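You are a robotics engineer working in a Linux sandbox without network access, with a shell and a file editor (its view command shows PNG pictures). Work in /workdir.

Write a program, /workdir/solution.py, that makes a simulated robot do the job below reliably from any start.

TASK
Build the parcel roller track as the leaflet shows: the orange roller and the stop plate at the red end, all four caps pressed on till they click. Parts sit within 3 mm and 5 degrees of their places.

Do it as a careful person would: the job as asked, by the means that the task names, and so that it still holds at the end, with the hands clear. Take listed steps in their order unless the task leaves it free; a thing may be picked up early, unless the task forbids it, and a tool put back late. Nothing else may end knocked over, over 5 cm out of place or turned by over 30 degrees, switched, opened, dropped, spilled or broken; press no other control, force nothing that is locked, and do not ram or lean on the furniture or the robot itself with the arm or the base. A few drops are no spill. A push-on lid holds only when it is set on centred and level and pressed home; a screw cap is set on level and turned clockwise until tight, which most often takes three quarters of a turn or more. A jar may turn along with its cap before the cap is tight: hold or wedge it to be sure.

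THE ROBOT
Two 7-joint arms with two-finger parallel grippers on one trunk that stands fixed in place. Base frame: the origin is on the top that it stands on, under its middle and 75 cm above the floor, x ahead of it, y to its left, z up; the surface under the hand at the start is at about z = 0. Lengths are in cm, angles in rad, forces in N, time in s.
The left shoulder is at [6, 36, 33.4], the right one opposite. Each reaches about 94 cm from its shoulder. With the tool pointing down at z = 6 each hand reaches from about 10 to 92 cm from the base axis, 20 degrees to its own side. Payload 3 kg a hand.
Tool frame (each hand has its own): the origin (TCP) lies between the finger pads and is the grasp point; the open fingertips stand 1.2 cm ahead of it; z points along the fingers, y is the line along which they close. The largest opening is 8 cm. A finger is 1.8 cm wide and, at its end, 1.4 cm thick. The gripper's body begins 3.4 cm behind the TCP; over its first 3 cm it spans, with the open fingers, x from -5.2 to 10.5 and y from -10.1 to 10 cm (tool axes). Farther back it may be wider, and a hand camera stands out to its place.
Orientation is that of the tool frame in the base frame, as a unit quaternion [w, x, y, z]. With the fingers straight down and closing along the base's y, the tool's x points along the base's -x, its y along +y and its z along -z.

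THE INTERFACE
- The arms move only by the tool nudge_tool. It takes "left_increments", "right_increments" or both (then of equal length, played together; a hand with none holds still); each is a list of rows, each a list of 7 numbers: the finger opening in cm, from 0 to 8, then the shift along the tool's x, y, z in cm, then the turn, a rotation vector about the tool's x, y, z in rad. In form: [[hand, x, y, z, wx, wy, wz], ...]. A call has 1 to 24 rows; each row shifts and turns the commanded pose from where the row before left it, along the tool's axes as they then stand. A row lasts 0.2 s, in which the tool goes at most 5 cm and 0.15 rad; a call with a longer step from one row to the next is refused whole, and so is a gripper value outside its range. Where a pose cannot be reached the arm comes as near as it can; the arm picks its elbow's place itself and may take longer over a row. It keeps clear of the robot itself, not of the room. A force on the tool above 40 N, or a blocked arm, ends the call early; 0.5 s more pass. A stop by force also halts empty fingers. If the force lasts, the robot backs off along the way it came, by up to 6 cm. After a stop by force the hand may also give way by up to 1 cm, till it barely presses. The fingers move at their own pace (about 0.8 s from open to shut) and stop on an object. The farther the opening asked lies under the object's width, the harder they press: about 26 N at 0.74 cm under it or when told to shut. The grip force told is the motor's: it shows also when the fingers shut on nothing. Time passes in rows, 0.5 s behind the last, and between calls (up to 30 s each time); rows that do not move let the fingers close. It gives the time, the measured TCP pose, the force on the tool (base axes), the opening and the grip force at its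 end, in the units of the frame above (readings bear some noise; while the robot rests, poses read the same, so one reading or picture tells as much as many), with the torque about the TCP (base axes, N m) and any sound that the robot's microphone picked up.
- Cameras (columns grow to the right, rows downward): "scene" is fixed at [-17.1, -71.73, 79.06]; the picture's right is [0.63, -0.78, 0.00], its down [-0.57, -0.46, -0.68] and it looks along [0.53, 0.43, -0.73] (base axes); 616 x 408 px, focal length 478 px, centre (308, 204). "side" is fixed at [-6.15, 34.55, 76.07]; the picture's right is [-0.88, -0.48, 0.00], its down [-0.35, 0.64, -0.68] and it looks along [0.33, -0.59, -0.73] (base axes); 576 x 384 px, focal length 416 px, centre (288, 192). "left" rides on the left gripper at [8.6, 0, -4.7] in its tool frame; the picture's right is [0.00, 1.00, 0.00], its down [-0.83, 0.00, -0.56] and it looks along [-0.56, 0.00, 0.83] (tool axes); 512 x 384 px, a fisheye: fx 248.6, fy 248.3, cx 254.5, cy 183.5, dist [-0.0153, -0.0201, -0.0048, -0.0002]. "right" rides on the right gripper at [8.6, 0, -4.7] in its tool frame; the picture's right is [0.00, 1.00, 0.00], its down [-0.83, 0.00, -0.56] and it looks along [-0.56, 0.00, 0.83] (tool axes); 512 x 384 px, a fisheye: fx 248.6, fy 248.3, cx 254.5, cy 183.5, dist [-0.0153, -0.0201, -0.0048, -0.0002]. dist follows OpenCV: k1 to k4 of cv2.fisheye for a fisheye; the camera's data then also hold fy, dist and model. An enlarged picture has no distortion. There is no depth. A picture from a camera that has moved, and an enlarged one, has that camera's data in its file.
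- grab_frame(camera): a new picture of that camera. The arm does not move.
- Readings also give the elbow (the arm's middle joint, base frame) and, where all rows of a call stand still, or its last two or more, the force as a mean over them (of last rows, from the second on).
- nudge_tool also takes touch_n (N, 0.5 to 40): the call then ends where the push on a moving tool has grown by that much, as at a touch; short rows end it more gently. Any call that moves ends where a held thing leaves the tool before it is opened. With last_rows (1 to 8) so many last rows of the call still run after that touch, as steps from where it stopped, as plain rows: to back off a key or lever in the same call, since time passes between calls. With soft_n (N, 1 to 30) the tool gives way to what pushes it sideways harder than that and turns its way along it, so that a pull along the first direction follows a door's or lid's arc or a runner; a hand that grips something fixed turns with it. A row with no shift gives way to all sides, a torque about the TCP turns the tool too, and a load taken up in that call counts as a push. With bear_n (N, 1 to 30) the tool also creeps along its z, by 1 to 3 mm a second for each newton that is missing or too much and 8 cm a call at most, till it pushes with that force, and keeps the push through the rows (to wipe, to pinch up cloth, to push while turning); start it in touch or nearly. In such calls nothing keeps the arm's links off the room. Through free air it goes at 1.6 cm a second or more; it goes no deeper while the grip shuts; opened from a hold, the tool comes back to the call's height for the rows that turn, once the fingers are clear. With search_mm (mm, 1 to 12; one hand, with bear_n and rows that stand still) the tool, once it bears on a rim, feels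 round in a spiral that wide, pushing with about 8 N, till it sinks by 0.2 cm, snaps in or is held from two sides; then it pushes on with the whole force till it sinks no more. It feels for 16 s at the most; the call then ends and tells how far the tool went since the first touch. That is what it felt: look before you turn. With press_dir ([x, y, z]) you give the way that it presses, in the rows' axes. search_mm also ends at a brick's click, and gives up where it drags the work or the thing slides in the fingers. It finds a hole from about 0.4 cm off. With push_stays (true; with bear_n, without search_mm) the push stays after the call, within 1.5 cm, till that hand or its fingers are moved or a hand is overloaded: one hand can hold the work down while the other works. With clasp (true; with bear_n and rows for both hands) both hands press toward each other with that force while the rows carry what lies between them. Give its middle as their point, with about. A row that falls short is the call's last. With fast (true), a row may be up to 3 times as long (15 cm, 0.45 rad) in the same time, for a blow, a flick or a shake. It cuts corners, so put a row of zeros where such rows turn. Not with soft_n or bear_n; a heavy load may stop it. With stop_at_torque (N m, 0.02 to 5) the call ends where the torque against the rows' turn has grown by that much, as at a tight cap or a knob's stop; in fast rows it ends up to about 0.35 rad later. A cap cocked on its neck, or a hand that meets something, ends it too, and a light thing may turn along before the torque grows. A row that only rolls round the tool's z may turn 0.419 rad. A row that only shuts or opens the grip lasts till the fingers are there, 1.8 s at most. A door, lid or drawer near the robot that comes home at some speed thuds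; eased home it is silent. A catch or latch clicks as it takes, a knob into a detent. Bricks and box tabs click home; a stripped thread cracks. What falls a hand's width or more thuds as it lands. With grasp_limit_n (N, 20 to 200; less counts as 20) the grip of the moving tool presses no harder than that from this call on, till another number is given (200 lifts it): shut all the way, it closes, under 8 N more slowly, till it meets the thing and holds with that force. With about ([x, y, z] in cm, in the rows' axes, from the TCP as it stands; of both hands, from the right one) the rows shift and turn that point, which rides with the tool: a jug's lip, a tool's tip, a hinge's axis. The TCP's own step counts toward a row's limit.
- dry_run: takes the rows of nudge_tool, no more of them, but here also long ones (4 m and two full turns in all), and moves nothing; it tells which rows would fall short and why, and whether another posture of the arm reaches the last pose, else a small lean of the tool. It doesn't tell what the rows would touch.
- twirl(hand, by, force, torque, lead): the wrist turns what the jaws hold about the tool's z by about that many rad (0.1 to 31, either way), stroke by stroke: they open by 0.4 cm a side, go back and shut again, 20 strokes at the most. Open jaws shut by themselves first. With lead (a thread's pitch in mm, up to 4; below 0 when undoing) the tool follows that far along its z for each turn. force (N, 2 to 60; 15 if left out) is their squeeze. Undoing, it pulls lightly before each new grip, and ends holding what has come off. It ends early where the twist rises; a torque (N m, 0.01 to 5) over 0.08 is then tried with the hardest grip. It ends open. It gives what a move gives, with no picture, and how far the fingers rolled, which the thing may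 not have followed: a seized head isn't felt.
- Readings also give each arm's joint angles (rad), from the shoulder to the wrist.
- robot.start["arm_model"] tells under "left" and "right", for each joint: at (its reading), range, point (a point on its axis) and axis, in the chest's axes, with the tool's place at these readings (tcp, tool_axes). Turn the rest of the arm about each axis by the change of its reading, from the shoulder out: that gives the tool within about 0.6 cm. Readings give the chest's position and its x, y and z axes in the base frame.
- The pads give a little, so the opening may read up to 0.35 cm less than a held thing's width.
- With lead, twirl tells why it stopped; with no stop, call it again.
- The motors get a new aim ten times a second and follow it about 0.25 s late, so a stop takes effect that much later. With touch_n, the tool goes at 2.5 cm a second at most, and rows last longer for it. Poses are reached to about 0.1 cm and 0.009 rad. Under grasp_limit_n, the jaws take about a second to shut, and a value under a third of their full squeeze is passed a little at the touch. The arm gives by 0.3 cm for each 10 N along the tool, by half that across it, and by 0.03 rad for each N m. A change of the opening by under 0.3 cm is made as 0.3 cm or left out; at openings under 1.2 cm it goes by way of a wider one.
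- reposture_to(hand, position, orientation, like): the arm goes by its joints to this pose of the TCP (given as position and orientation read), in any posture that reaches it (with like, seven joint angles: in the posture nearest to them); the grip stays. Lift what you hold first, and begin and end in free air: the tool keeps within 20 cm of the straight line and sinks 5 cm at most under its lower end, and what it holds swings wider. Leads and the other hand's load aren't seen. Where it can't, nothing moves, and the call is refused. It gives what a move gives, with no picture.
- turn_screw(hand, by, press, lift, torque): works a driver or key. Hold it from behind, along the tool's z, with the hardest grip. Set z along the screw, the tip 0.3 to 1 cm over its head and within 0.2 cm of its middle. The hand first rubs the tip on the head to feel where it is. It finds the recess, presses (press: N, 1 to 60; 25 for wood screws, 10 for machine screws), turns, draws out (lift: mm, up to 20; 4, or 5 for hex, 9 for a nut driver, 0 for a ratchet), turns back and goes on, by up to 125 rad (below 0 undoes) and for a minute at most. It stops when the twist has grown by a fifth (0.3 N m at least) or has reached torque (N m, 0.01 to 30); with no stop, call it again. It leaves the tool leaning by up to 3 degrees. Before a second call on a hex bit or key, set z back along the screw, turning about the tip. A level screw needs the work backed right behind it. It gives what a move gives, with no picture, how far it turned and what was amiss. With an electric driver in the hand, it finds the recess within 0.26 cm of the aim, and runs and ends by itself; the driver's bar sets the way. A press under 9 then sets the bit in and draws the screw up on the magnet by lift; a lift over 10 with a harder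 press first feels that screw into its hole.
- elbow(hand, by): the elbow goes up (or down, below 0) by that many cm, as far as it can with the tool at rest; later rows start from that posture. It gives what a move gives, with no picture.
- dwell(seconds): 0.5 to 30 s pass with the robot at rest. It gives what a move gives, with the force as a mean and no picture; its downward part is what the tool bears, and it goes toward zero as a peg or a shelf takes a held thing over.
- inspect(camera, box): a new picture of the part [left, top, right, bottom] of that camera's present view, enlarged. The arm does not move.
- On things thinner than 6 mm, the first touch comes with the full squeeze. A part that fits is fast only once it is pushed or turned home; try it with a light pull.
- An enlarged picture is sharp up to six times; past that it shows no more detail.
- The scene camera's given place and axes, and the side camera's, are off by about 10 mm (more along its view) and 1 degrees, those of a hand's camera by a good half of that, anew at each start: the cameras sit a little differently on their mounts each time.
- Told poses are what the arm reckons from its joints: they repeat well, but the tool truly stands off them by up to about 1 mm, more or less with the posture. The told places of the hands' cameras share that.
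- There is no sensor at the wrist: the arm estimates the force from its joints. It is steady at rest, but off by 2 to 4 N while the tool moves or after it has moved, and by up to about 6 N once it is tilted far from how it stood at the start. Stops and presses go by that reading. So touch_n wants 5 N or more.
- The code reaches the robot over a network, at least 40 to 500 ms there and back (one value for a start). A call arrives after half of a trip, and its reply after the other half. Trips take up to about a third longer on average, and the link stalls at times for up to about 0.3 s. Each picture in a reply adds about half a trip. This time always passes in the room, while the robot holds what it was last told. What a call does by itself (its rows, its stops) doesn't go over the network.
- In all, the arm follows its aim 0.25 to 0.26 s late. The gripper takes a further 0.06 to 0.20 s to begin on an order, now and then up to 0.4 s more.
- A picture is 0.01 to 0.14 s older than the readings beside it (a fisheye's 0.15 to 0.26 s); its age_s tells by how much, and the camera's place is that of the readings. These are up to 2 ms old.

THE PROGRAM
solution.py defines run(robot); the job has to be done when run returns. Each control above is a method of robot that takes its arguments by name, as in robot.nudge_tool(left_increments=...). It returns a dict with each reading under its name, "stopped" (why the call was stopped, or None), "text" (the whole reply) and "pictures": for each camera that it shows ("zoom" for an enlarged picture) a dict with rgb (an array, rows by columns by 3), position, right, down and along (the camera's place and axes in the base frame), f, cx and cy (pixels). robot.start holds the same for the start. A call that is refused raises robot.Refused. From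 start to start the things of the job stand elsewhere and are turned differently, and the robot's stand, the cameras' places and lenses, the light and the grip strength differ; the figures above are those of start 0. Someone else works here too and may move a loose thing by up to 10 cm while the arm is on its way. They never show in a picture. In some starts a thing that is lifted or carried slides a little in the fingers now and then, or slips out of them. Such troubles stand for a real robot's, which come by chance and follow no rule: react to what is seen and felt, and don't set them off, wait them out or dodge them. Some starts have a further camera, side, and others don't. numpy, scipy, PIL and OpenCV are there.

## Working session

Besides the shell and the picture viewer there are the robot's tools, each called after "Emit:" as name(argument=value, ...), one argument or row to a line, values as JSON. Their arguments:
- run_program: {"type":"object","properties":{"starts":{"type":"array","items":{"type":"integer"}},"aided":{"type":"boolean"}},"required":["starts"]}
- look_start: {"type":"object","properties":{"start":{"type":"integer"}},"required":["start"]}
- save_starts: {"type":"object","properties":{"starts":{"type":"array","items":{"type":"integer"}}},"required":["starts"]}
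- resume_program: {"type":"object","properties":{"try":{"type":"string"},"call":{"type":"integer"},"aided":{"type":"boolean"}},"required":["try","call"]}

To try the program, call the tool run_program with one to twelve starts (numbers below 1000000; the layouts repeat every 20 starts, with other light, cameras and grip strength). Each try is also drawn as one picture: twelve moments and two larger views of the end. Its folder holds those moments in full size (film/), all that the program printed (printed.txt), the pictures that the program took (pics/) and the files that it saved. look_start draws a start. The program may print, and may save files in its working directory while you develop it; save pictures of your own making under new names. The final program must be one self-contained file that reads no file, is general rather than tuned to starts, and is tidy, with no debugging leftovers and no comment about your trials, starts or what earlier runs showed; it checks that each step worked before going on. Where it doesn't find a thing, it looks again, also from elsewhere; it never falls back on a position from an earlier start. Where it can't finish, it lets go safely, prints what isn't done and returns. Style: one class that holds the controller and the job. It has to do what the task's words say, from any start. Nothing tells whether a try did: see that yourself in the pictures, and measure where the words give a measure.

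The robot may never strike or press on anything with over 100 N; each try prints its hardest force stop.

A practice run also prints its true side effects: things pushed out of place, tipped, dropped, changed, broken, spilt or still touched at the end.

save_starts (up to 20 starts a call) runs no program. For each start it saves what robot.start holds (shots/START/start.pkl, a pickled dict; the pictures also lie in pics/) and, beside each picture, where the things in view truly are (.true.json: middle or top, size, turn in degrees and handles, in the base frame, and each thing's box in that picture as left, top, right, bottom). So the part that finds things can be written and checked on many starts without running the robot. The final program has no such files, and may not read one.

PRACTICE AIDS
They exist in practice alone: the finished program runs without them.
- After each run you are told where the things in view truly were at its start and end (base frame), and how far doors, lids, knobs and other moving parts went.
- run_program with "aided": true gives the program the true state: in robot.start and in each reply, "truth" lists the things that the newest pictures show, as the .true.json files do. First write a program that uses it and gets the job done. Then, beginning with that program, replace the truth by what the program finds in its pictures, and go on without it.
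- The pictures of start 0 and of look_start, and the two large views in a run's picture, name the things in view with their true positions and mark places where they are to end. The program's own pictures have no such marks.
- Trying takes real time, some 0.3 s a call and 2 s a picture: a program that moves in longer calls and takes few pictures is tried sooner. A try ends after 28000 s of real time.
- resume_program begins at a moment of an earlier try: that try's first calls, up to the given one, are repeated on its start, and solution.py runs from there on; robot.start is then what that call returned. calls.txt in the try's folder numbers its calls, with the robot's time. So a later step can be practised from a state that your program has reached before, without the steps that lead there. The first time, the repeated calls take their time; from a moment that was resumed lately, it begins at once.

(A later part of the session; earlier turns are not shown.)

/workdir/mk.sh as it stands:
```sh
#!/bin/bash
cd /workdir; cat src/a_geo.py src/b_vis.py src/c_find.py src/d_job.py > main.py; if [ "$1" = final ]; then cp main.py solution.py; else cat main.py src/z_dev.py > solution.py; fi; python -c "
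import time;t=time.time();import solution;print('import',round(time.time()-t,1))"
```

```bash
cd /workdir && awk '$1>425' runs/068_start101/calls.txt | awk '{printf "%s:%s:%s ", $1,$2,substr($4,1,3)} END{print ""}'
```

```text
426:557.0:dwe 427:557.1:ins 428:557.5:dry 429:562.4:nud 430:563.3:elb 431:570.9:dry 432:576.1:nud 433:576.6:dry 434:576.8:dry 435:577.2:dry 436:577.4:dry 437:577.9:dry 438:578.0:dry 439:578.6:dry 440:578.8:dry 441:584.3:nud 442:585.4:dwe 443:585.6:ins 444:587.4:nud 445:590.0:nud 446:591.0:nud 447:592.9:nud 448:593.2:dry 449:598.2:nud 450:599.4:dwe 451:599.6:ins 452:599.8:ins 453:600.2:ins 454:602.3:nud 455:604.8:nud 456:606.2:nud 457:608.2:nud 458:609.2:nud 459:610.3:nud 460:614.4:nud 461:616.0:nud 462:617.1:dwe 463:617.4:ins 464:617.6:dry 465:619.0:nud 466:620.2:dwe 467:620.3:ins 468:626.6:dry 469:626.9:dry 470:630.3:nud 471:631.6:dwe 472:631.7:ins 473:633.7:nud 474:636.3:nud 475:637.8:nud 476:639.6:nud 477:639.9:dry 478:643.3:nud 479:644.4:dwe 480:644.5:ins 481:644.8:ins 482:645.2:ins 483:647.1:nud 484:649.8:nud 485:651.2:nud 486:652.7:nud 487:654.7:nud 488:655.8:dwe 489:656.0:ins 490:656.2:dry 491:657.6:nud 492:658.7:dwe 493:658.9:ins 494:659.1:dry 495:664.1:nud 496:665.5:elb 497:669.6:dry 498:669.9:dry 499:674.5:nud 500:675.6:dwe 501:675.7:ins 502:677.6:nud 503:680.3:nud 504:681.5:nud 505:683.4:nud 506:683.5:dry 507:687.0:nud 508:688.1:dwe 509:688.2:ins 510:688.5:ins 511:688.8:ins 512:690.8:nud 513:693.5:nud 514:695.0:nud 515:696.5:nud 516:698.5:nud 517:699.6:dwe 518:699.8:ins 519:700.0:dry 520:701.4:nud 521:702.6:dwe 522:702.8:ins 523:703.0:dry 524:708.0:nud 525:709.3:elb 526:712.3:dry 527:712.5:dry 528:715.5:nud 529:716.7:dwe 530:716.8:ins 531:718.7:nud 532:721.4:nud 533:722.4:nud 534:724.2:nud 535:724.6:dry 536:729.6:nud 537:730.8:dwe 538:730.9:ins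 539:731.2:ins 540:731.5:ins 541:733.5:nud 542:735.3:nud 543:737.2:nud 544:738.7:nud 545:740.1:nud 546:741.7:nud 547:743.7:nud 548:744.9:dwe 549:745.0:ins 550:745.3:dry 551:746.7:nud 552:747.8:dwe 553:748.0:ins 554:748.4:dry 555:752.8:nud 556:754.0:dwe 557:754.1:gra 558:754.3:dry 559:757.2:nud 560:758.3:dwe 561:758.4:gra 562:758.7:dry 563:761.5:nud 564:762.7:dwe 565:762.9:gra 566:763.5:dry 567:766.4:nud 568:766.5:dry 569:771.4:nud 570:772.9:elb 
```

View /workdir/runs/068_start101/film.png

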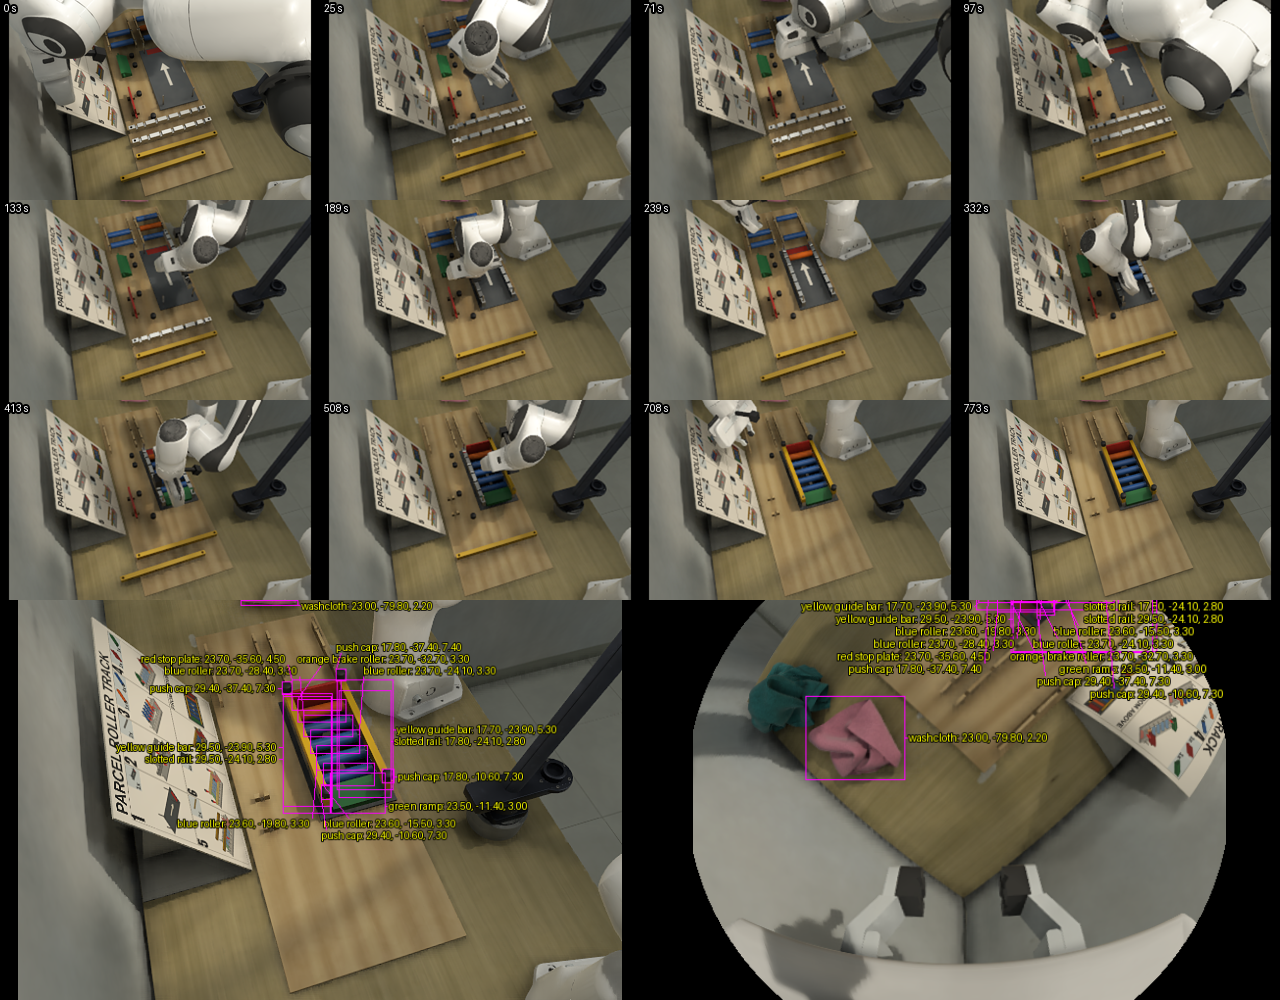

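```bash
cd /workdir && cat > probe2.py <<'EOF'
import numpy as np
from scipy.spatial.transform import Rotation
def show(r):
    print(" | ".join(l[:70] for l in r["text"].splitlines() if not l.startswith(("left", "chest","right_elbow","right_joint","right joint","right_orient","right_grip","right_torq","clock","stops"))))
def caps(robot):
    robot.dwell(seconds=0.5)
    g=robot.grab_frame(camera="right")
    T=g.get("truth"); T=T['things'] if isinstance(T,dict) else T
    print([{k:v for k,v in t.items() if k not in('box','size')} for t in T if 'cap' in t['name'] and t['centre'][0]<25])
def run(robot):
    r=robot.start; show(r)
    R=Rotation.from_quat(np.roll(r["right_orientation"],-1)).as_matrix()
    def go(d,n,**k):
        r=robot.nudge_tool(right_increments=[[0,*map(float,R.T@np.array(d)/n),0,0,0]]*n+[[0]*7],**k); show(r); return r
    caps(robot)
    go((0,0,1.5),3); caps(robot)
    go((0,0,-1.8),12,touch_n=7)
    for f in (18,25):
        r=robot.nudge_tool(right_increments=[[0]*7]*4,bear_n=f,press_dir=list(map(float,-R[2,:3]*(1,1,2)))); show(r); caps(robot)
    go((0,0,4),4); caps(robot)
EOF
cp probe2.py solution.py
```

```text
(no output)
```

Emit:
resume_program(
  try="068_start101",
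  call=460,
  aided=true,
)

```text
start 101: the program ran to its end; ended at 630 s after 15 calls; force stops 0; side effects: none; picture: runs/069_start101/film.png
truly, at the start (base frame, cm): slotted rail middle [29.8, -4.0, 2.0], turned 0.0 degrees; yellow guide bar middle [29.8, 6.4, 1.7], turned 0.0 degrees; slotted rail middle [29.8, 1.2, 2.0], turned 0.0 degrees; yellow guide bar middle [36.4, 11.9, 1.7], turned 1.0 degrees; blue roller middle [22.4, -45.6, 2.1], turned -90.0 degrees; blue roller middle [22.4, -58.6, 2.1], turned -90.0 degrees; blue roller middle [37.2, -45.6, 2.1], turned -90.0 degrees; blue roller middle [37.2, -52.1, 2.1], turned -90.0 degrees; orange brake roller middle [22.4, -52.1, 2.1], turned -90.0 degrees; red stop plate middle [40.3, -13.5, 3.9], turned 0.0 degrees; green ramp middle [39.2, -33.0, 2.2], turned 0.0 degrees; push cap middle [34.4, -7.0, 1.5], turned -178.0 degrees; push cap middle [36.8, -18.1, 1.5], turned 14.0 degrees; push cap middle [34.8, -32.5, 1.5], turned -90.0 degrees; push cap middle [34.8, -38.0, 1.5], turned -90.0 degrees; track leaflet middle [55.2, -24.0, 13.3], turned -90.0 degrees
truly, at the end (base frame, cm): slotted rail middle [17.8, -24.1, 2.8], turned -90.0 degrees; yellow guide bar middle [29.5, -23.9, 5.3], turned -90.0 degrees; slotted rail middle [29.5, -24.1, 2.8], turned -90.0 degrees; yellow guide bar middle [17.7, -23.9, 5.3], turned 90.0 degrees; blue roller middle [23.6, -15.5, 3.3], turned -90.0 degrees; blue roller middle [23.6, -19.8, 3.3], turned -90.0 degrees; blue roller middle [23.7, -24.1, 3.3], turned -90.0 degrees; blue roller middle [23.7, -28.4, 3.3], turned -90.0 degrees; orange brake roller middle [23.6, -32.7, 3.3], turned -90.0 degrees; red stop plate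 middle [23.7, -35.6, 4.5], turned -90.0 degrees; green ramp middle [23.5, -11.4, 3.0], turned -90.0 degrees; push cap middle [17.8, -37.4, 7.4], turned 93.0 degrees; push cap middle [36.8, -18.1, 1.5], turned 14.0 degrees; push cap middle [34.8, -32.5, 1.5], turned -90.0 degrees; push cap middle [34.8, -38.0, 1.5], turned -90.0 degrees; track bed middle [23.6, -24.0, 4.1], turned -90.0 degrees
right_position: [18.23, -37.53, 9.69] | right_contact_force: [0.5, 0.9, 5.2] | right_opening: 0.0 | heard: snap | stopped in row 17 (right hand): the force on the tool changed by as mu
[{'name': 'push cap', 'centre': [17.8, -37.4, 7.4], 'yaw': 93.0, 'tilt': 0, 'foot_top_z': [6.6, 8.3]}]
right_position: [18.19, -37.47, 11.1] | right_contact_force: [-0.3, 1.4, 0.4] | right_opening: 0.0
[{'name': 'push cap', 'centre': [17.8, -37.4, 7.4], 'yaw': 93.0, 'tilt': 0, 'foot_top_z': [6.6, 8.3]}]
right_position: [18.17, -37.58, 9.69] | right_contact_force: [1.4, 2.0, 2.7] | right_opening: 0.0 | stopped in row 12 (right hand): the force on the tool changed by as mu
right_position: [18.16, -37.57, 9.67] | right_contact_force: [0.4, 3.4, 18.2] | right_mean force: [0.82, 3.11, 17.13] | right_opening: 0.0
[{'name': 'push cap', 'centre': [17.8, -37.4, 7.4], 'yaw': 93.0, 'tilt': 0, 'foot_top_z': [6.5, 8.2]}]
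right_position: [18.17, -37.53, 9.66] | right_contact_force: [0.6, 2.4, 23.1] | right_mean force: [0.6, 2.5, 24.85] | right_opening: 0.0
[{'name': 'push cap', 'centre': [17.8, -37.4, 7.4], 'yaw': 93.0, 'tilt': 0, 'foot_top_z': [6.5, 8.2]}]
right_position: [17.98, -37.51, 13.2] | right_contact_force: [0.3, 1.8, -0.2] | right_opening: 0.0
[{'name': 'push cap', 'centre': [17.8, -37.4, 7.4], 'yaw': 93.0, 'tilt': 0, 'foot_top_z': [6.6, 8.3]}]
```

```bash
cd /workdir && ./mk.sh final && cmp solution.py old/final_068.py && echo same
```

```text
import 1.2
same
```

Emit:
run_program(
  starts=[113,115,116,117,118,126,127,130,131,134,142,147],
)

```text
start 113: the program ran to its end; ended at 912 s after 557 calls; force stops 0; side effects: none; picture: runs/070_start113/film.png
truly, at the start (base frame, cm): slotted rail middle [29.8, -4.0, 2.0], turned 0.0 degrees; yellow guide bar middle [29.8, 6.4, 1.7], turned 0.0 degrees; slotted rail middle [29.8, 1.2, 2.0], turned 0.0 degrees; yellow guide bar middle [29.6, 14.4, 1.7], turned 172.0 degrees; blue roller middle [22.4, -45.6, 2.1], turned -90.0 degrees; blue roller middle [22.4, -58.6, 2.1], turned -90.0 degrees; blue roller middle [37.2, -45.6, 2.1], turned -90.0 degrees; blue roller middle [37.2, -52.1, 2.1], turned -90.0 degrees; orange brake roller middle [22.4, -52.1, 2.1], turned -90.0 degrees; red stop plate middle [40.3, -13.5, 3.9], turned 0.0 degrees; green ramp middle [39.2, -33.0, 2.2], turned 0.0 degrees; push cap middle [34.8, -10.0, 1.5], turned -90.0 degrees; push cap middle [34.2, -17.0, 1.5], turned 171.0 degrees; push cap middle [33.7, -34.5, 1.5], turned 75.0 degrees; push cap middle [34.8, -38.0, 1.5], turned -90.0 degrees; track leaflet middle [55.2, -24.0, 13.3], turned -90.0 degrees
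truly, at the end (base frame, cm): slotted rail middle [17.7, -24.0, 2.8], turned -90.0 degrees; yellow guide bar middle [29.5, -24.0, 5.3], turned -90.0 degrees; slotted rail middle [29.5, -24.0, 2.8], turned -90.0 degrees; yellow guide bar middle [17.8, -24.0, 5.3], turned 90.0 degrees; blue roller middle [23.5, -15.4, 3.3], turned -90.0 degrees; blue roller middle [23.6, -24.0, 3.3], turned -90.0 degrees; blue roller middle [23.7, -19.8, 3.3], turned -90.0 degrees; blue roller middle [23.6, -28.3, 3.3], turned -90.0 degrees; orange brake roller middle [23.5, -32.6, 3.3], turned -90.0 degrees; red stop plate middle [23.6, -35.6, 4.5], turned -90.0 degrees; green ramp middle [23.6, -11.3, 3.0], turned -90.0 degrees; push cap middle [17.8, -37.4, 7.3], turned 168.0 degrees; push cap middle [17.8, -10.6, 7.3], turned -109.0 degrees; push cap middle [29.4, -10.6, 7.3], turned 165.0 degrees; push cap middle [29.4, -37.4, 7.3], turned -91.0 degrees; washcloth middle [23.0, -79.8, 2.2], its own corners [[21.9, -84.6, 0.3], [29.1, -75.8, 0.3], [19.6, -77.7, 3.9], [13.7, -86.8, 0.3]], 28% lying open
The track is built.

start 115: the program ran to its end; ended at 761 s after 588 calls; force stops 0; side effects: none; picture: runs/070_start115/film.png
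truly, at the start (base frame, cm): slotted rail middle [27.4, -3.3, 2.0], turned 176.0 degrees; yellow guide bar middle [29.8, 6.4, 1.7], turned 0.0 degrees; slotted rail middle [29.8, 1.2, 2.0], turned 0.0 degrees; yellow guide bar middle [32.9, 9.8, 1.7], turned 177.0 degrees; blue roller middle [22.4, -45.6, 2.1], turned -90.0 degrees; blue roller middle [22.4, -58.6, 2.1], turned -90.0 degrees; blue roller middle [37.2, -45.6, 2.1], turned -90.0 degrees; blue roller middle [37.2, -52.1, 2.1], turned -90.0 degrees; orange brake roller middle [22.4, -52.1, 2.1], turned -90.0 degrees; red stop plate middle [40.3, -13.5, 3.9], turned 0.0 degrees; green ramp middle [39.2, -33.0, 2.2], turned 0.0 degrees; push cap middle [34.0, -9.4, 1.5], turned -173.0 degrees; push cap middle [34.8, -15.5, 1.5], turned -90.0 degrees; push cap middle [33.9, -32.9, 1.5], turned -157.0 degrees; push cap middle [34.8, -38.0, 1.5], turned -90.0 degrees; track leaflet middle [55.2, -24.0, 13.3], turned -90.0 degrees
truly, at the end (base frame, cm): slotted rail middle [17.9, -24.0, 2.8], turned -90.0 degrees; yellow guide bar middle [17.8, -24.0, 5.3], turned -90.0 degrees; slotted rail middle [29.6, -24.0, 2.8], turned -90.0 degrees; yellow guide bar middle [29.6, -24.1, 5.3], turned 90.0 degrees; blue roller middle [23.8, -15.4, 3.3], turned -90.0 degrees; blue roller middle [23.7, -19.8, 3.3], turned -90.0 degrees; blue roller middle [23.8, -24.1, 3.3], turned -90.0 degrees; blue roller middle [23.7, -28.4, 3.3], turned -90.0 degrees; orange brake roller middle [23.7, -32.7, 3.3], turned -90.0 degrees; red stop plate middle [23.8, -35.6, 4.5], turned -90.0 degrees; green ramp middle [23.8, -11.4, 3.0], turned -90.0 degrees; push cap middle [17.9, -37.4, 7.3], turned 147.0 degrees; push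 cap middle [17.9, -10.6, 7.3], turned -10.0 degrees; push cap middle [29.5, -10.6, 7.3], turned -71.0 degrees; push cap middle [29.5, -37.4, 7.3], turned -130.0 degrees; washcloth middle [23.0, -79.8, 2.2], its own corners [[21.9, -84.6, 0.3], [29.1, -75.8, 0.3], [19.6, -77.7, 3.9], [13.7, -86.8, 0.3]], 28% lying open
The track is built.

start 116: the program ran to its end; ended at 780 s after 565 calls; force stops 1, the hardest at 40 N; side effects: none; picture: runs/070_start116/film.png
truly, at the start (base frame, cm): slotted rail middle [29.8, -4.0, 2.0], turned 0.0 degrees; yellow guide bar middle [29.8, 6.4, 1.7], turned 0.0 degrees; slotted rail middle [29.8, 1.2, 2.0], turned 0.0 degrees; yellow guide bar middle [32.3, 15.3, 1.7], turned 26.0 degrees; blue roller middle [22.4, -45.6, 2.1], turned -90.0 degrees; blue roller middle [22.4, -58.6, 2.1], turned -90.0 degrees; blue roller middle [37.2, -45.6, 2.1], turned -90.0 degrees; blue roller middle [37.2, -52.1, 2.1], turned -90.0 degrees; orange brake roller middle [22.4, -52.1, 2.1], turned -90.0 degrees; red stop plate middle [40.3, -13.5, 3.9], turned 0.0 degrees; green ramp middle [39.2, -33.0, 2.2], turned 0.0 degrees; push cap middle [34.1, -11.9, 1.5], turned 5.0 degrees; push cap middle [34.2, -17.6, 1.5], turned -154.0 degrees; push cap middle [34.8, -32.5, 1.5], turned -90.0 degrees; push cap middle [34.8, -38.0, 1.5], turned -90.0 degrees; track leaflet middle [55.4, -23.1, 13.3], turned -90.0 degrees
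truly, at the end (base frame, cm): slotted rail middle [17.8, -24.0, 2.8], turned -90.0 degrees; yellow guide bar middle [17.9, -24.0, 5.3], turned 90.0 degrees; slotted rail middle [29.5, -24.0, 2.8], turned -90.0 degrees; yellow guide bar middle [29.5, -24.0, 5.3], turned 90.0 degrees; blue roller middle [23.7, -15.4, 3.3], turned -90.0 degrees; blue roller middle [23.7, -19.7, 3.3], turned -90.0 degrees; blue roller middle [23.7, -24.0, 3.3], turned -90.0 degrees; blue roller middle [23.6, -28.3, 3.3], turned -90.0 degrees; orange brake roller middle [23.7, -32.6, 3.3], turned -90.0 degrees; red stop plate middle [23.7, -35.6, 4.5], turned -90.0 degrees; green ramp middle [23.8, -11.3, 3.0], turned -90.0 degrees; push cap middle [17.8, -10.6, 7.3], turned 95.0 degrees; push cap middle [29.4, -37.4, 7.3], turned 175.0 degrees; push cap middle [29.4, -10.6, 7.3], turned -19.0 degrees; push cap middle [17.8, -37.4, 7.3], turned -50.0 degrees; washcloth middle [23.0, -79.8, 2.2], its own corners [[21.9, -84.6, 0.3], [29.1, -75.8, 0.3], [19.6, -77.7, 3.9], [13.7, -86.8, 0.3]], 28% lying open
The track is built.

start 117: the program ran to its end; ended at 899 s after 574 calls; force stops 1, the hardest at 42 N; side effects: none; picture: runs/070_start117/film.png
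truly, at the start (base frame, cm): slotted rail middle [29.8, -4.0, 2.0], turned 0.0 degrees; yellow guide bar middle [29.8, 6.4, 1.7], turned 0.0 degrees; slotted rail middle [29.8, 1.2, 2.0], turned 0.0 degrees; yellow guide bar middle [31.8, 13.5, 1.7], turned 12.0 degrees; blue roller middle [22.4, -45.6, 2.1], turned -90.0 degrees; blue roller middle [22.4, -58.6, 2.1], turned -90.0 degrees; blue roller middle [37.2, -45.6, 2.1], turned -90.0 degrees; blue roller middle [37.2, -52.1, 2.1], turned -90.0 degrees; orange brake roller middle [22.4, -52.1, 2.1], turned -90.0 degrees; red stop plate middle [40.3, -13.5, 3.9], turned 0.0 degrees; green ramp middle [39.2, -33.0, 2.2], turned 0.0 degrees; push cap middle [34.8, -10.0, 1.5], turned -90.0 degrees; push cap middle [36.6, -16.3, 1.5], turned 66.0 degrees; push cap middle [34.8, -32.5, 1.5], turned -90.0 degrees; push cap middle [33.8, -38.1, 1.5], turned -144.0 degrees; track leaflet middle [55.2, -24.0, 13.3], turned -90.0 degrees
truly, at the end (base frame, cm): slotted rail middle [17.8, -24.1, 2.8], turned -90.0 degrees; yellow guide bar middle [29.5, -24.0, 5.3], turned -90.0 degrees; slotted rail middle [29.5, -24.1, 2.8], turned -90.0 degrees; yellow guide bar middle [17.8, -23.9, 5.3], turned 90.0 degrees; blue roller middle [23.6, -15.5, 3.3], turned -90.0 degrees; blue roller middle [23.7, -19.8, 3.3], turned -90.0 degrees; blue roller middle [23.7, -24.0, 3.3], turned -90.0 degrees; blue roller middle [23.6, -28.4, 3.3], turned -90.0 degrees; orange brake roller middle [23.7, -32.7, 3.3], turned -90.0 degrees; red stop plate middle [23.7, -35.6, 4.5], turned -90.0 degrees; green ramp middle [23.7, -11.4, 3.0], turned -90.0 degrees; push cap middle [17.8, -37.4, 7.3], turned 170.0 degrees; push cap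 middle [17.8, -10.6, 7.3], turned 166.0 degrees; push cap middle [29.4, -37.4, 7.3], turned -129.0 degrees; push cap middle [29.4, -10.6, 7.3], turned -56.0 degrees; washcloth middle [23.0, -79.8, 2.2], its own corners [[21.9, -84.6, 0.3], [29.1, -75.8, 0.3], [19.6, -77.7, 3.9], [13.7, -86.8, 0.3]], 28% lying open
The track is built.

start 118: the program ran to its end; ended at 871 s after 580 calls; force stops 0; side effects: none; picture: runs/070_start118/film.png
truly, at the start (base frame, cm): slotted rail middle [29.8, -4.0, 2.0], turned 0.0 degrees; yellow guide bar middle [32.4, 7.4, 1.7], turned -174.0 degrees; slotted rail middle [29.8, 1.2, 2.0], turned 0.0 degrees; yellow guide bar middle [29.8, 11.6, 1.7], turned 0.0 degrees; blue roller middle [22.4, -45.6, 2.1], turned -90.0 degrees; blue roller middle [22.4, -58.6, 2.1], turned -90.0 degrees; blue roller middle [37.2, -45.6, 2.1], turned -90.0 degrees; blue roller middle [37.2, -52.1, 2.1], turned -90.0 degrees; orange brake roller middle [22.4, -52.1, 2.1], turned -90.0 degrees; red stop plate middle [40.3, -13.5, 3.9], turned 0.0 degrees; green ramp middle [39.2, -33.0, 2.2], turned 0.0 degrees; push cap middle [34.8, -10.0, 1.5], turned -90.0 degrees; push cap middle [34.8, -15.5, 1.5], turned -90.0 degrees; push cap middle [34.8, -32.5, 1.5], turned -90.0 degrees; push cap middle [34.1, -40.1, 1.5], turned 41.0 degrees; track leaflet middle [55.2, -24.0, 13.3], turned -90.0 degrees
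truly, at the end (base frame, cm): slotted rail middle [17.9, -24.1, 2.8], turned -90.0 degrees; yellow guide bar middle [29.5, -24.0, 5.3], turned -90.0 degrees; slotted rail middle [29.5, -24.0, 2.8], turned -90.0 degrees; yellow guide bar middle [17.8, -23.9, 5.3], turned -90.0 degrees; blue roller middle [23.7, -15.5, 3.3], turned -90.0 degrees; blue roller middle [23.7, -19.7, 3.3], turned -90.0 degrees; blue roller middle [23.7, -24.0, 3.3], turned -90.0 degrees; blue roller middle [23.7, -28.4, 3.3], turned -90.0 degrees; orange brake roller middle [23.7, -32.7, 3.3], turned -90.0 degrees; red stop plate middle [23.6, -35.6, 4.5], turned -90.0 degrees; green ramp middle [23.7, -11.4, 3.0], turned -90.0 degrees; push cap middle [17.8, -37.4, 7.3], turned 179.0 degrees; push cap middle [17.8, -10.6, 7.3], turned -10.0 degrees; push cap middle [29.4, -37.4, 7.3], turned -123.0 degrees; push cap middle [29.4, -10.6, 7.3], turned 121.0 degrees; washcloth middle [23.0, -79.8, 2.2], its own corners [[21.9, -84.6, 0.3], [29.1, -75.8, 0.3], [19.6, -77.7, 3.9], [13.7, -86.8, 0.3]], 28% lying open
The track is built.

start 126: the program ran to its end; ended at 836 s after 564 calls; force stops 0; side effects: none; picture: runs/070_start126/film.png
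truly, at the start (base frame, cm): slotted rail middle [29.8, -4.0, 2.0], turned 0.0 degrees; yellow guide bar middle [34.5, 6.7, 1.7], turned 178.0 degrees; slotted rail middle [38.0, 1.1, 2.0], turned -176.0 degrees; yellow guide bar middle [28.7, 15.5, 1.7], turned 12.0 degrees; blue roller middle [22.4, -45.6, 2.1], turned -90.0 degrees; blue roller middle [22.4, -58.6, 2.1], turned -90.0 degrees; blue roller middle [37.2, -45.6, 2.1], turned -90.0 degrees; blue roller middle [37.2, -52.1, 2.1], turned -90.0 degrees; orange brake roller middle [22.4, -52.1, 2.1], turned -90.0 degrees; red stop plate middle [40.3, -13.5, 3.9], turned 0.0 degrees; green ramp middle [39.2, -33.0, 2.2], turned 0.0 degrees; push cap middle [34.8, -10.0, 1.5], turned -90.0 degrees; push cap middle [36.4, -15.9, 1.5], turned -11.0 degrees; push cap middle [34.8, -32.5, 1.5], turned -90.0 degrees; push cap middle [34.8, -38.0, 1.5], turned -90.0 degrees; track leaflet middle [55.2, -24.0, 13.3], turned -90.0 degrees
truly, at the end (base frame, cm): slotted rail middle [17.8, -24.0, 2.8], turned 90.0 degrees; yellow guide bar middle [29.5, -24.0, 5.3], turned 90.0 degrees; slotted rail middle [29.5, -24.0, 2.8], turned 90.0 degrees; yellow guide bar middle [17.8, -23.9, 5.3], turned 90.0 degrees; blue roller middle [23.7, -15.5, 3.3], turned -90.0 degrees; blue roller middle [23.6, -19.8, 3.3], turned -90.0 degrees; blue roller middle [23.6, -24.1, 3.3], turned -90.0 degrees; blue roller middle [23.6, -28.3, 3.3], turned -90.0 degrees; orange brake roller middle [23.6, -32.6, 3.3], turned -90.0 degrees; red stop plate middle [23.7, -35.6, 4.5], turned -90.0 degrees; green ramp middle [23.7, -11.4, 3.0], turned -90.0 degrees; push cap middle [17.8, -37.4, 7.3], turned -180.0 degrees; push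 cap middle [17.9, -10.6, 7.3], turned 78.0 degrees; push cap middle [29.4, -37.4, 7.3], turned -131.0 degrees; push cap middle [29.5, -10.6, 7.3], turned -18.0 degrees; washcloth middle [23.0, -79.8, 2.2], its own corners [[21.9, -84.6, 0.3], [29.1, -75.8, 0.3], [19.6, -77.7, 3.9], [13.7, -86.8, 0.3]], 28% lying open
The track is built.

start 127: the program ran to its end; ended at 1077 s after 625 calls; force stops 0; side effects: none; picture: runs/070_start127/film.png
truly, at the start (base frame, cm): slotted rail middle [29.8, -4.0, 2.0], turned 0.0 degrees; yellow guide bar middle [29.8, 6.4, 1.7], turned 0.0 degrees; slotted rail middle [29.8, 1.2, 2.0], turned 0.0 degrees; yellow guide bar middle [29.8, 11.6, 1.7], turned 0.0 degrees; blue roller middle [22.4, -45.6, 2.1], turned -90.0 degrees; blue roller middle [22.4, -58.6, 2.1], turned -90.0 degrees; blue roller middle [37.2, -45.6, 2.1], turned -90.0 degrees; blue roller middle [37.2, -52.1, 2.1], turned -90.0 degrees; orange brake roller middle [22.4, -52.1, 2.1], turned -90.0 degrees; red stop plate middle [40.3, -13.5, 3.9], turned 0.0 degrees; green ramp middle [41.6, -27.9, 2.2], turned 6.0 degrees; push cap middle [37.5, -9.7, 1.5], turned 93.0 degrees; push cap middle [36.0, -19.3, 1.5], turned -54.0 degrees; push cap middle [34.8, -32.5, 1.5], turned -90.0 degrees; push cap middle [34.8, -38.0, 1.5], turned -90.0 degrees; track leaflet middle [55.2, -24.0, 13.3], turned -90.0 degrees
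truly, at the end (base frame, cm): slotted rail middle [17.8, -24.0, 2.8], turned -90.0 degrees; yellow guide bar middle [17.8, -24.1, 5.3], turned 90.0 degrees; slotted rail middle [29.4, -24.0, 2.8], turned -90.0 degrees; yellow guide bar middle [29.5, -24.0, 5.3], turned -90.0 degrees; blue roller middle [23.7, -15.4, 3.3], turned -90.0 degrees; blue roller middle [23.7, -19.7, 3.3], turned -90.0 degrees; blue roller middle [23.5, -28.3, 3.3], turned -90.0 degrees; blue roller middle [23.6, -24.0, 3.3], turned -90.0 degrees; orange brake roller middle [23.7, -32.6, 3.3], turned -90.0 degrees; red stop plate middle [23.7, -35.6, 4.5], turned -90.0 degrees; green ramp middle [23.6, -11.3, 3.0], turned -90.0 degrees; push cap middle [29.4, -37.4, 7.3], turned 63.0 degrees; push cap middle [17.8, -10.6, 7.3], turned 16.0 degrees; push cap middle [29.4, -10.6, 7.3], turned -20.0 degrees; push cap middle [17.8, -37.4, 7.3], turned -48.0 degrees; washcloth middle [23.0, -79.8, 2.2], its own corners [[21.9, -84.6, 0.3], [29.1, -75.8, 0.3], [19.6, -77.7, 3.9], [13.7, -86.8, 0.3]], 28% lying open
The track is built.

start 130: the program ran to its end; ended at 871 s after 566 calls; force stops 0; side effects: none; picture: runs/070_start130/film.png
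truly, at the start (base frame, cm): slotted rail middle [29.8, -4.0, 2.0], turned 0.0 degrees; yellow guide bar middle [29.8, 6.4, 1.7], turned 0.0 degrees; slotted rail middle [29.8, 1.2, 2.0], turned 0.0 degrees; yellow guide bar middle [29.8, 11.6, 1.7], turned 0.0 degrees; blue roller middle [22.4, -45.6, 2.1], turned -90.0 degrees; blue roller middle [22.4, -58.6, 2.1], turned -90.0 degrees; blue roller middle [37.2, -45.6, 2.1], turned -90.0 degrees; blue roller middle [37.2, -52.1, 2.1], turned -90.0 degrees; orange brake roller middle [22.4, -52.1, 2.1], turned -90.0 degrees; red stop plate middle [40.3, -13.5, 3.9], turned 0.0 degrees; green ramp middle [39.2, -33.0, 2.2], turned 0.0 degrees; push cap middle [34.8, -11.9, 1.5], turned 176.0 degrees; push cap middle [34.8, -15.5, 1.5], turned -90.0 degrees; push cap middle [34.8, -32.5, 1.5], turned -90.0 degrees; push cap middle [34.8, -38.0, 1.5], turned -90.0 degrees; track leaflet middle [55.2, -24.0, 13.3], turned -90.0 degrees
truly, at the end (base frame, cm): slotted rail middle [17.8, -24.0, 2.8], turned -90.0 degrees; yellow guide bar middle [17.8, -24.0, 5.3], turned 90.0 degrees; slotted rail middle [29.5, -24.0, 2.8], turned -90.0 degrees; yellow guide bar middle [29.5, -24.1, 5.3], turned -90.0 degrees; blue roller middle [23.6, -15.4, 3.3], turned -90.0 degrees; blue roller middle [23.6, -24.0, 3.3], turned -90.0 degrees; blue roller middle [23.6, -19.7, 3.3], turned -90.0 degrees; blue roller middle [23.7, -28.3, 3.3], turned -90.0 degrees; orange brake roller middle [23.7, -32.6, 3.3], turned -90.0 degrees; red stop plate middle [23.6, -35.6, 4.5], turned -90.0 degrees; green ramp middle [23.6, -11.3, 3.0], turned -90.0 degrees; push cap middle [17.8, -37.4, 7.3], turned 96.0 degrees; push cap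 middle [17.8, -10.6, 7.3], turned 0.0 degrees; push cap middle [29.4, -10.6, 7.3], turned -11.0 degrees; push cap middle [29.4, -37.4, 7.3], turned -130.0 degrees; washcloth middle [23.0, -79.8, 2.2], its own corners [[21.9, -84.6, 0.3], [29.1, -75.8, 0.3], [19.6, -77.7, 3.9], [13.7, -86.8, 0.3]], 28% lying open
truly, parts that move: left drawer of the table slides from 0 (shut) to 310 (open) mm: 0 at the start, 0 to 0 on the way, 0 at the end; right drawer of the table slides from 0 (shut) to 310 (open) mm: 0 at the start, 0 to 0 on the way, 0 at the end
The track is built.

start 131: the program ran to its end; ended at 775 s after 561 calls; force stops 0; side effects: none; picture: runs/070_start131/film.png
truly, at the start (base frame, cm): slotted rail middle [29.8, -4.0, 2.0], turned 0.0 degrees; yellow guide bar middle [29.8, 6.4, 1.7], turned 0.0 degrees; slotted rail middle [29.8, 1.2, 2.0], turned 0.0 degrees; yellow guide bar middle [35.0, 14.6, 1.7], turned -6.0 degrees; blue roller middle [22.4, -45.6, 2.1], turned -90.0 degrees; blue roller middle [22.4, -58.6, 2.1], turned -90.0 degrees; blue roller middle [37.2, -45.6, 2.1], turned -90.0 degrees; blue roller middle [37.2, -52.1, 2.1], turned -90.0 degrees; orange brake roller middle [22.4, -52.1, 2.1], turned -90.0 degrees; red stop plate middle [40.3, -13.5, 3.9], turned 0.0 degrees; green ramp middle [39.2, -33.0, 2.2], turned 0.0 degrees; push cap middle [37.1, -11.1, 1.5], turned -38.0 degrees; push cap middle [34.8, -15.5, 1.5], turned -90.0 degrees; push cap middle [34.8, -32.5, 1.5], turned -90.0 degrees; push cap middle [34.8, -38.0, 1.5], turned -90.0 degrees; track leaflet middle [55.2, -24.0, 13.3], turned -90.0 degrees
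truly, at the end (base frame, cm): slotted rail middle [17.8, -24.1, 2.8], turned -90.0 degrees; yellow guide bar middle [29.5, -24.0, 5.3], turned -90.0 degrees; slotted rail middle [29.5, -24.1, 2.8], turned -90.0 degrees; yellow guide bar middle [17.8, -23.9, 5.3], turned -90.0 degrees; blue roller middle [23.6, -15.4, 3.3], turned -90.0 degrees; blue roller middle [23.7, -24.1, 3.3], turned -90.0 degrees; blue roller middle [23.6, -19.8, 3.3], turned -90.0 degrees; blue roller middle [23.6, -28.4, 3.3], turned -90.0 degrees; orange brake roller middle [23.6, -32.7, 3.3], turned -90.0 degrees; red stop plate middle [23.6, -35.6, 4.5], turned -90.0 degrees; green ramp middle [23.6, -11.4, 3.0], turned -90.0 degrees; push cap middle [17.8, -10.6, 7.3], turned 22.0 degrees; push cap middle [29.4, -37.4, 7.3], turned -120.0 degrees; push cap middle [29.4, -10.6, 7.3], turned -19.0 degrees; push cap middle [17.8, -37.4, 7.3], turned -49.0 degrees; washcloth middle [23.0, -79.8, 2.2], its own corners [[21.9, -84.6, 0.3], [29.1, -75.8, 0.3], [19.6, -77.7, 3.9], [13.7, -86.8, 0.3]], 28% lying open
The track is built.

start 134: the program ran to its end; ended at 1207 s after 738 calls; force stops 0; side effects: none; picture: runs/070_start134/film.png
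truly, at the start (base frame, cm): slotted rail middle [29.8, -4.0, 2.0], turned 0.0 degrees; yellow guide bar middle [29.8, 6.4, 1.7], turned 0.0 degrees; slotted rail middle [29.8, 1.2, 2.0], turned 0.0 degrees; yellow guide bar middle [38.8, 15.0, 1.7], turned 7.0 degrees; blue roller middle [22.4, -45.6, 2.1], turned -90.0 degrees; blue roller middle [22.4, -58.6, 2.1], turned -90.0 degrees; blue roller middle [37.2, -45.6, 2.1], turned -90.0 degrees; blue roller middle [37.2, -52.1, 2.1], turned -90.0 degrees; orange brake roller middle [22.4, -52.1, 2.1], turned -90.0 degrees; red stop plate middle [40.3, -13.5, 3.9], turned 0.0 degrees; green ramp middle [39.2, -33.0, 2.2], turned 0.0 degrees; push cap middle [34.8, -10.0, 1.5], turned -90.0 degrees; push cap middle [34.8, -15.5, 1.5], turned -90.0 degrees; push cap middle [33.7, -30.2, 1.5], turned -171.0 degrees; push cap middle [34.8, -38.0, 1.5], turned -90.0 degrees; track leaflet middle [55.2, -24.0, 13.3], turned -90.0 degrees
truly, at the end (base frame, cm): slotted rail middle [17.7, -24.0, 2.8], turned -90.0 degrees; yellow guide bar middle [17.8, -23.9, 5.3], turned 90.0 degrees; slotted rail middle [29.5, -24.0, 2.8], turned -90.0 degrees; yellow guide bar middle [29.5, -24.0, 5.3], turned -90.0 degrees; blue roller middle [23.7, -15.4, 3.3], turned -90.0 degrees; blue roller middle [23.7, -24.0, 3.3], turned -90.0 degrees; blue roller middle [23.6, -19.7, 3.3], turned -90.0 degrees; blue roller middle [23.6, -28.3, 3.3], turned -90.0 degrees; orange brake roller middle [23.6, -32.6, 3.3], turned -90.0 degrees; red stop plate middle [23.7, -35.6, 4.5], turned -90.0 degrees; green ramp middle [23.7, -11.3, 3.0], turned -90.0 degrees; push cap middle [17.8, -37.4, 7.3], turned 163.0 degrees; push cap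 middle [17.8, -10.6, 7.3], turned -11.0 degrees; push cap middle [29.4, -37.4, 7.3], turned 149.0 degrees; push cap middle [29.4, -10.6, 7.3], turned -10.0 degrees; washcloth middle [23.0, -79.8, 2.2], its own corners [[21.9, -84.6, 0.3], [29.1, -75.8, 0.3], [19.6, -77.7, 3.9], [13.7, -86.8, 0.3]], 28% lying open
truly, parts that move: right drawer of the table slides from 0 (shut) to 310 (open) mm: 0 at the start, 0 to 0 on the way, 0 at the end
guide bar: the part slipped in the fingers
guide bar: the part slipped in the fingers
cap: the part is not between the fingers
The track is built.

start 142: the program ran to its end; ended at 814 s after 605 calls; force stops 0; side effects: none; picture: runs/070_start142/film.png
truly, at the start (base frame, cm): slotted rail middle [29.8, -4.0, 2.0], turned 0.0 degrees; yellow guide bar middle [29.8, 6.4, 1.7], turned 0.0 degrees; slotted rail middle [29.8, 1.2, 2.0], turned 0.0 degrees; yellow guide bar middle [29.8, 11.6, 1.7], turned 0.0 degrees; blue roller middle [22.4, -45.6, 2.1], turned -90.0 degrees; blue roller middle [22.4, -58.6, 2.1], turned -90.0 degrees; blue roller middle [37.2, -45.6, 2.1], turned -90.0 degrees; blue roller middle [37.2, -52.1, 2.1], turned -90.0 degrees; orange brake roller middle [22.4, -52.1, 2.1], turned -90.0 degrees; red stop plate middle [40.3, -13.5, 3.9], turned 0.0 degrees; green ramp middle [39.2, -33.0, 2.2], turned 0.0 degrees; push cap middle [36.7, -8.8, 1.5], turned 163.0 degrees; push cap middle [36.8, -15.5, 1.5], turned 1.0 degrees; push cap middle [34.1, -29.8, 1.5], turned 69.0 degrees; push cap middle [34.8, -38.0, 1.5], turned -90.0 degrees; track leaflet middle [55.2, -24.0, 13.3], turned -90.0 degrees
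truly, at the end (base frame, cm): slotted rail middle [17.8, -24.0, 2.8], turned -90.0 degrees; yellow guide bar middle [17.8, -24.0, 5.3], turned 90.0 degrees; slotted rail middle [29.5, -24.0, 2.8], turned 90.0 degrees; yellow guide bar middle [29.5, -24.0, 5.3], turned 90.0 degrees; blue roller middle [23.7, -15.5, 3.3], turned -90.0 degrees; blue roller middle [23.7, -24.1, 3.3], turned -90.0 degrees; blue roller middle [23.7, -19.8, 3.3], turned -90.0 degrees; blue roller middle [23.7, -28.4, 3.3], turned -90.0 degrees; orange brake roller middle [23.7, -32.7, 3.3], turned -90.0 degrees; red stop plate middle [23.7, -35.7, 4.5], turned -90.0 degrees; green ramp middle [23.7, -11.3, 3.0], turned -90.0 degrees; push cap middle [29.4, -10.6, 7.3], turned -98.0 degrees; push cap middle [29.4, -37.4, 7.3], turned -19.0 degrees; push cap middle [17.8, -10.6, 7.3], turned 158.0 degrees; push cap middle [17.8, -37.4, 7.3], turned -24.0 degrees; washcloth middle [23.0, -79.8, 2.2], its own corners [[21.9, -84.6, 0.3], [29.1, -75.8, 0.3], [19.6, -77.7, 3.9], [13.7, -86.8, 0.3]], 28% lying open
guide bar: the part slipped in the fingers
The track is built.

start 147: the program ran to its end; ended at 842 s after 586 calls; force stops 0; side effects: none; picture: runs/070_start147/film.png
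truly, at the start (base frame, cm): slotted rail middle [29.8, -4.0, 2.0], turned 0.0 degrees; yellow guide bar middle [29.8, 6.4, 1.7], turned 0.0 degrees; slotted rail middle [29.8, 1.2, 2.0], turned 0.0 degrees; yellow guide bar middle [29.8, 11.6, 1.7], turned 0.0 degrees; blue roller middle [22.4, -45.6, 2.1], turned -90.0 degrees; blue roller middle [22.4, -58.6, 2.1], turned -90.0 degrees; blue roller middle [37.2, -45.6, 2.1], turned -90.0 degrees; blue roller middle [37.2, -52.1, 2.1], turned -90.0 degrees; orange brake roller middle [22.4, -52.1, 2.1], turned -90.0 degrees; red stop plate middle [40.3, -13.5, 3.9], turned 0.0 degrees; green ramp middle [41.6, -27.9, 2.2], turned 6.0 degrees; push cap middle [37.5, -9.7, 1.5], turned 93.0 degrees; push cap middle [36.0, -19.3, 1.5], turned -54.0 degrees; push cap middle [34.8, -32.5, 1.5], turned -90.0 degrees; push cap middle [34.8, -38.0, 1.5], turned -90.0 degrees; track leaflet middle [55.2, -24.0, 13.3], turned -90.0 degrees
truly, at the end (base frame, cm): slotted rail middle [17.8, -24.0, 2.8], turned -90.0 degrees; yellow guide bar middle [17.8, -24.0, 5.3], turned 90.0 degrees; slotted rail middle [29.5, -24.0, 2.8], turned -90.0 degrees; yellow guide bar middle [29.5, -24.0, 5.3], turned -90.0 degrees; blue roller middle [23.6, -15.5, 3.3], turned -90.0 degrees; blue roller middle [23.7, -19.7, 3.3], turned -90.0 degrees; blue roller middle [23.8, -28.4, 3.3], turned -90.0 degrees; blue roller middle [23.7, -24.1, 3.3], turned -90.0 degrees; orange brake roller middle [23.7, -32.6, 3.3], turned -90.0 degrees; red stop plate middle [23.8, -35.6, 4.5], turned -90.0 degrees; green ramp middle [23.6, -11.3, 3.0], turned -90.0 degrees; push cap middle [29.4, -10.6, 7.3], turned 93.0 degrees; push cap middle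 [17.8, -10.6, 7.3], turned 18.0 degrees; push cap middle [29.4, -37.4, 7.3], turned -120.0 degrees; push cap middle [17.8, -37.4, 7.3], turned -49.0 degrees; washcloth middle [23.0, -79.8, 2.2], its own corners [[21.9, -84.6, 0.3], [29.1, -75.8, 0.3], [19.6, -77.7, 3.9], [13.7, -86.8, 0.3]], 28% lying open
The track is built.
```

```bash
cd /workdir && for s in 116 117; do echo == $s; python - <<EOF
L=[l.split() for l in open('runs/070_start$s/calls.txt')]
t0=0;out=[];cur=[]
for l in L:
    n,t,k=int(l[0]),float(l[1]),l[3]
    if k=='nudge_tool': cur.append((n,t-t0))
    else:
        if len(cur)>=2: out.append('%d:'%cur[0][0]+','.join('%.1f'%d for _,d in cur))
        cur=[]
    t0=t
print('  '.join(out))
EOF
done; cat > probe.py <<'EOF'
def run(robot):
    print(" | ".join(l[:110] for l in robot.start["text"].splitlines() if not l.startswith("chest") and not any(w in l for w in ("elbow","joint","torque:"))))
EOF
```

```text
== 116
1:2.8,4.7  48:5.5,1.3  87:5.6,1.2  91:5.9,2.8  95:2.8,2.7,1.2,1.9  105:2.4,2.6  111:4.7,1.0,2.1  125:2.6,2.7,1.2,1.9  135:2.2,1.1,1.1,1.0,2.7  144:4.4,1.3,2.1  158:2.2,2.9,1.0,1.9  168:1.7,3.3  174:1.2,2.1  187:2.2,2.6,1.1,1.9  197:1.7,1.0,3.5  204:1.5,2.1  217:2.2,2.7,1.2,1.9  227:1.7,3.4  233:1.9,2.1  246:2.2,2.7,1.0,1.9  256:1.7,3.4  262:1.4,2.1  275:2.2,2.7,1.1,2.0  285:1.6,3.5  291:1.3,2.1  304:2.2,2.7,1.6,1.8  314:1.7,1.1,1.9  321:1.5,2.0  334:2.0,2.9,1.1,1.9  344:1.9,1.0,1.1,1.1,1.0,4.0  354:1.4,2.0  371:2.6,2.7,1.1,1.9  381:2.3,1.0,2.7  388:3.1,1.1,2.0  402:2.6,2.9,1.3,1.8  412:2.2,1.1,1.0,1.1,2.7  421:2.8,1.1,2.0  443:2.1,2.7,1.1,1.8  453:2.0,2.3,1.1,2.1,1.0,1.1,4.1,1.5,1.4,1.9  474:2.0,2.7,1.2,1.9  484:2.1,2.7,1.5,1.5,2.0  503:2.0,2.7,1.2,1.9  513:2.1,2.5,1.4,1.5,1.7,2.1  530:2.0,2.6,1.3,1.9  540:2.1,2.6,1.4,1.5,1.5,2.1
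== 117
1:2.8,4.6  48:5.7,1.5  87:5.7,1.4  91:6.4,3.0  95:3.1,3.0,1.4,2.1  105:2.5,2.9  111:4.6,1.5,2.3  125:2.9,2.8,1.3,2.0  135:2.5,1.2,1.3,1.2,1.2,2.9  145:4.7,1.2,2.3  159:2.4,2.9,1.2,2.1  169:2.0,3.4  175:1.4,2.3  188:2.4,3.1,1.2,2.0  198:1.9,3.8  204:1.5,2.2  217:2.5,3.0,1.7,2.0  227:1.9,3.5  233:1.8,2.2  246:2.4,2.8,1.5,2.0  256:2.0,3.5  262:1.4,2.3  275:2.5,3.0,1.3,2.1  285:1.9,3.5  291:1.4,2.3  304:2.5,2.8,1.8,2.0  314:2.0,2.0  320:1.7,2.3  333:2.4,2.9,1.2,2.1  343:2.2,4.0  349:1.7,2.2  363:6.3,2.4  367:2.9,2.8,1.3,2.0  377:2.6,3.0  383:3.2,1.3,2.2  397:2.8,2.8,1.5,2.1  407:2.6,1.2,1.3,1.2,2.8  421:2.8,1.3,2.3  443:2.1,2.9,1.4,2.0  453:2.3,2.5,1.2,2.3,1.4,1.3,4.3,1.6,2.1  473:2.2,3.1,1.4,2.1  483:2.3,2.8,1.7,2.2  501:2.2,3.1,1.2,2.0  511:2.3,1.2,1.3,2.8,1.7,1.6,2.3  529:2.2,3.1,1.4,2.1  539:2.3,2.0,1.3,2.2,1.5  548:2.4,2.0,2.2,1.6,1.7,1.9,2.2
```

```bash
cd /workdir && cp probe.py solution.py
```

```text
(no output)
```

Emit:
resume_program(
  try="070_start116",
  call=127,
)

```text
start 116: the program ran to its end; ended at 174 s after 0 calls; force stops 0; side effects: track rail1 is still touched; picture: runs/071_start116/film.png
truly, at the start (base frame, cm): slotted rail middle [29.8, -4.0, 2.0], turned 0.0 degrees; yellow guide bar middle [29.8, 6.4, 1.7], turned 0.0 degrees; slotted rail middle [29.8, 1.2, 2.0], turned 0.0 degrees; yellow guide bar middle [32.3, 15.3, 1.7], turned 26.0 degrees; blue roller middle [22.4, -45.6, 2.1], turned -90.0 degrees; blue roller middle [22.4, -58.6, 2.1], turned -90.0 degrees; blue roller middle [37.2, -45.6, 2.1], turned -90.0 degrees; blue roller middle [37.2, -52.1, 2.1], turned -90.0 degrees; orange brake roller middle [22.4, -52.1, 2.1], turned -90.0 degrees; red stop plate middle [40.3, -13.5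, 3.9], turned 0.0 degrees; green ramp middle [39.2, -33.0, 2.2], turned 0.0 degrees; push cap middle [34.1, -11.9, 1.5], turned 5.0 degrees; push cap middle [34.2, -17.6, 1.5], turned -154.0 degrees; push cap middle [34.8, -32.5, 1.5], turned -90.0 degrees; push cap middle [34.8, -38.0, 1.5], turned -90.0 degrees; track leaflet middle [55.4, -23.1, 13.3], turned -90.0 degrees
truly, at the end (base frame, cm): slotted rail middle [17.8, -24.1, 2.8], turned -90.0 degrees; yellow guide bar middle [29.8, 6.4, 1.7], turned 0.0 degrees; slotted rail middle [29.8, 1.3, 2.0], turned 0.0 degrees; yellow guide bar middle [32.3, 15.3, 1.7], turned 26.0 degrees; blue roller middle [22.4, -45.6, 2.1], turned -90.0 degrees; blue roller middle [22.4, -58.6, 2.1], turned -90.0 degrees; blue roller middle [37.2, -45.6, 2.1], turned -90.0 degrees; blue roller middle [37.2, -52.1, 2.1], turned -90.0 degrees; orange brake roller middle [22.4, -52.1, 2.1], turned -90.0 degrees; red stop plate middle [40.3, -13.5, 3.9], turned 0.0 degrees; green ramp middle [39.2, -33.0, 2.2], turned 0.0 degrees; push cap middle [34.1, -11.9, 1.5], turned 5.0 degrees; push cap middle [34.2, -17.6, 1.5], turned -154.0 degrees; push cap middle [34.8, -32.5, 1.5], turned -90.0 degrees; push cap middle [34.8, -38.0, 1.5], turned -90.0 degrees; track bed middle [23.6, -24.0, 4.1], turned -90.0 degrees
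clock: 174.0 | left_position: [28.17, 65.76, 36.14] | left_orientation: [-0.12, -0.377, 0.917, -0.051] | left_contact_force: [-2.0, -0.8, 0.7] | left_mean force: [-1.96, -0.81, 0.75] | left_opening: 8.01 | left_grip_force: 0.1 | right_position: [31.26, 1.26, 2.92] | right_orientation: [0.001, 0.968, -0.002, 0.25] | right_contact_force: [0.7, -2.0, -1.8] | right_mean force: [0.55, -2.1, -1.96] | right_opening: 1.4 | right_grip_force: 41.0
```

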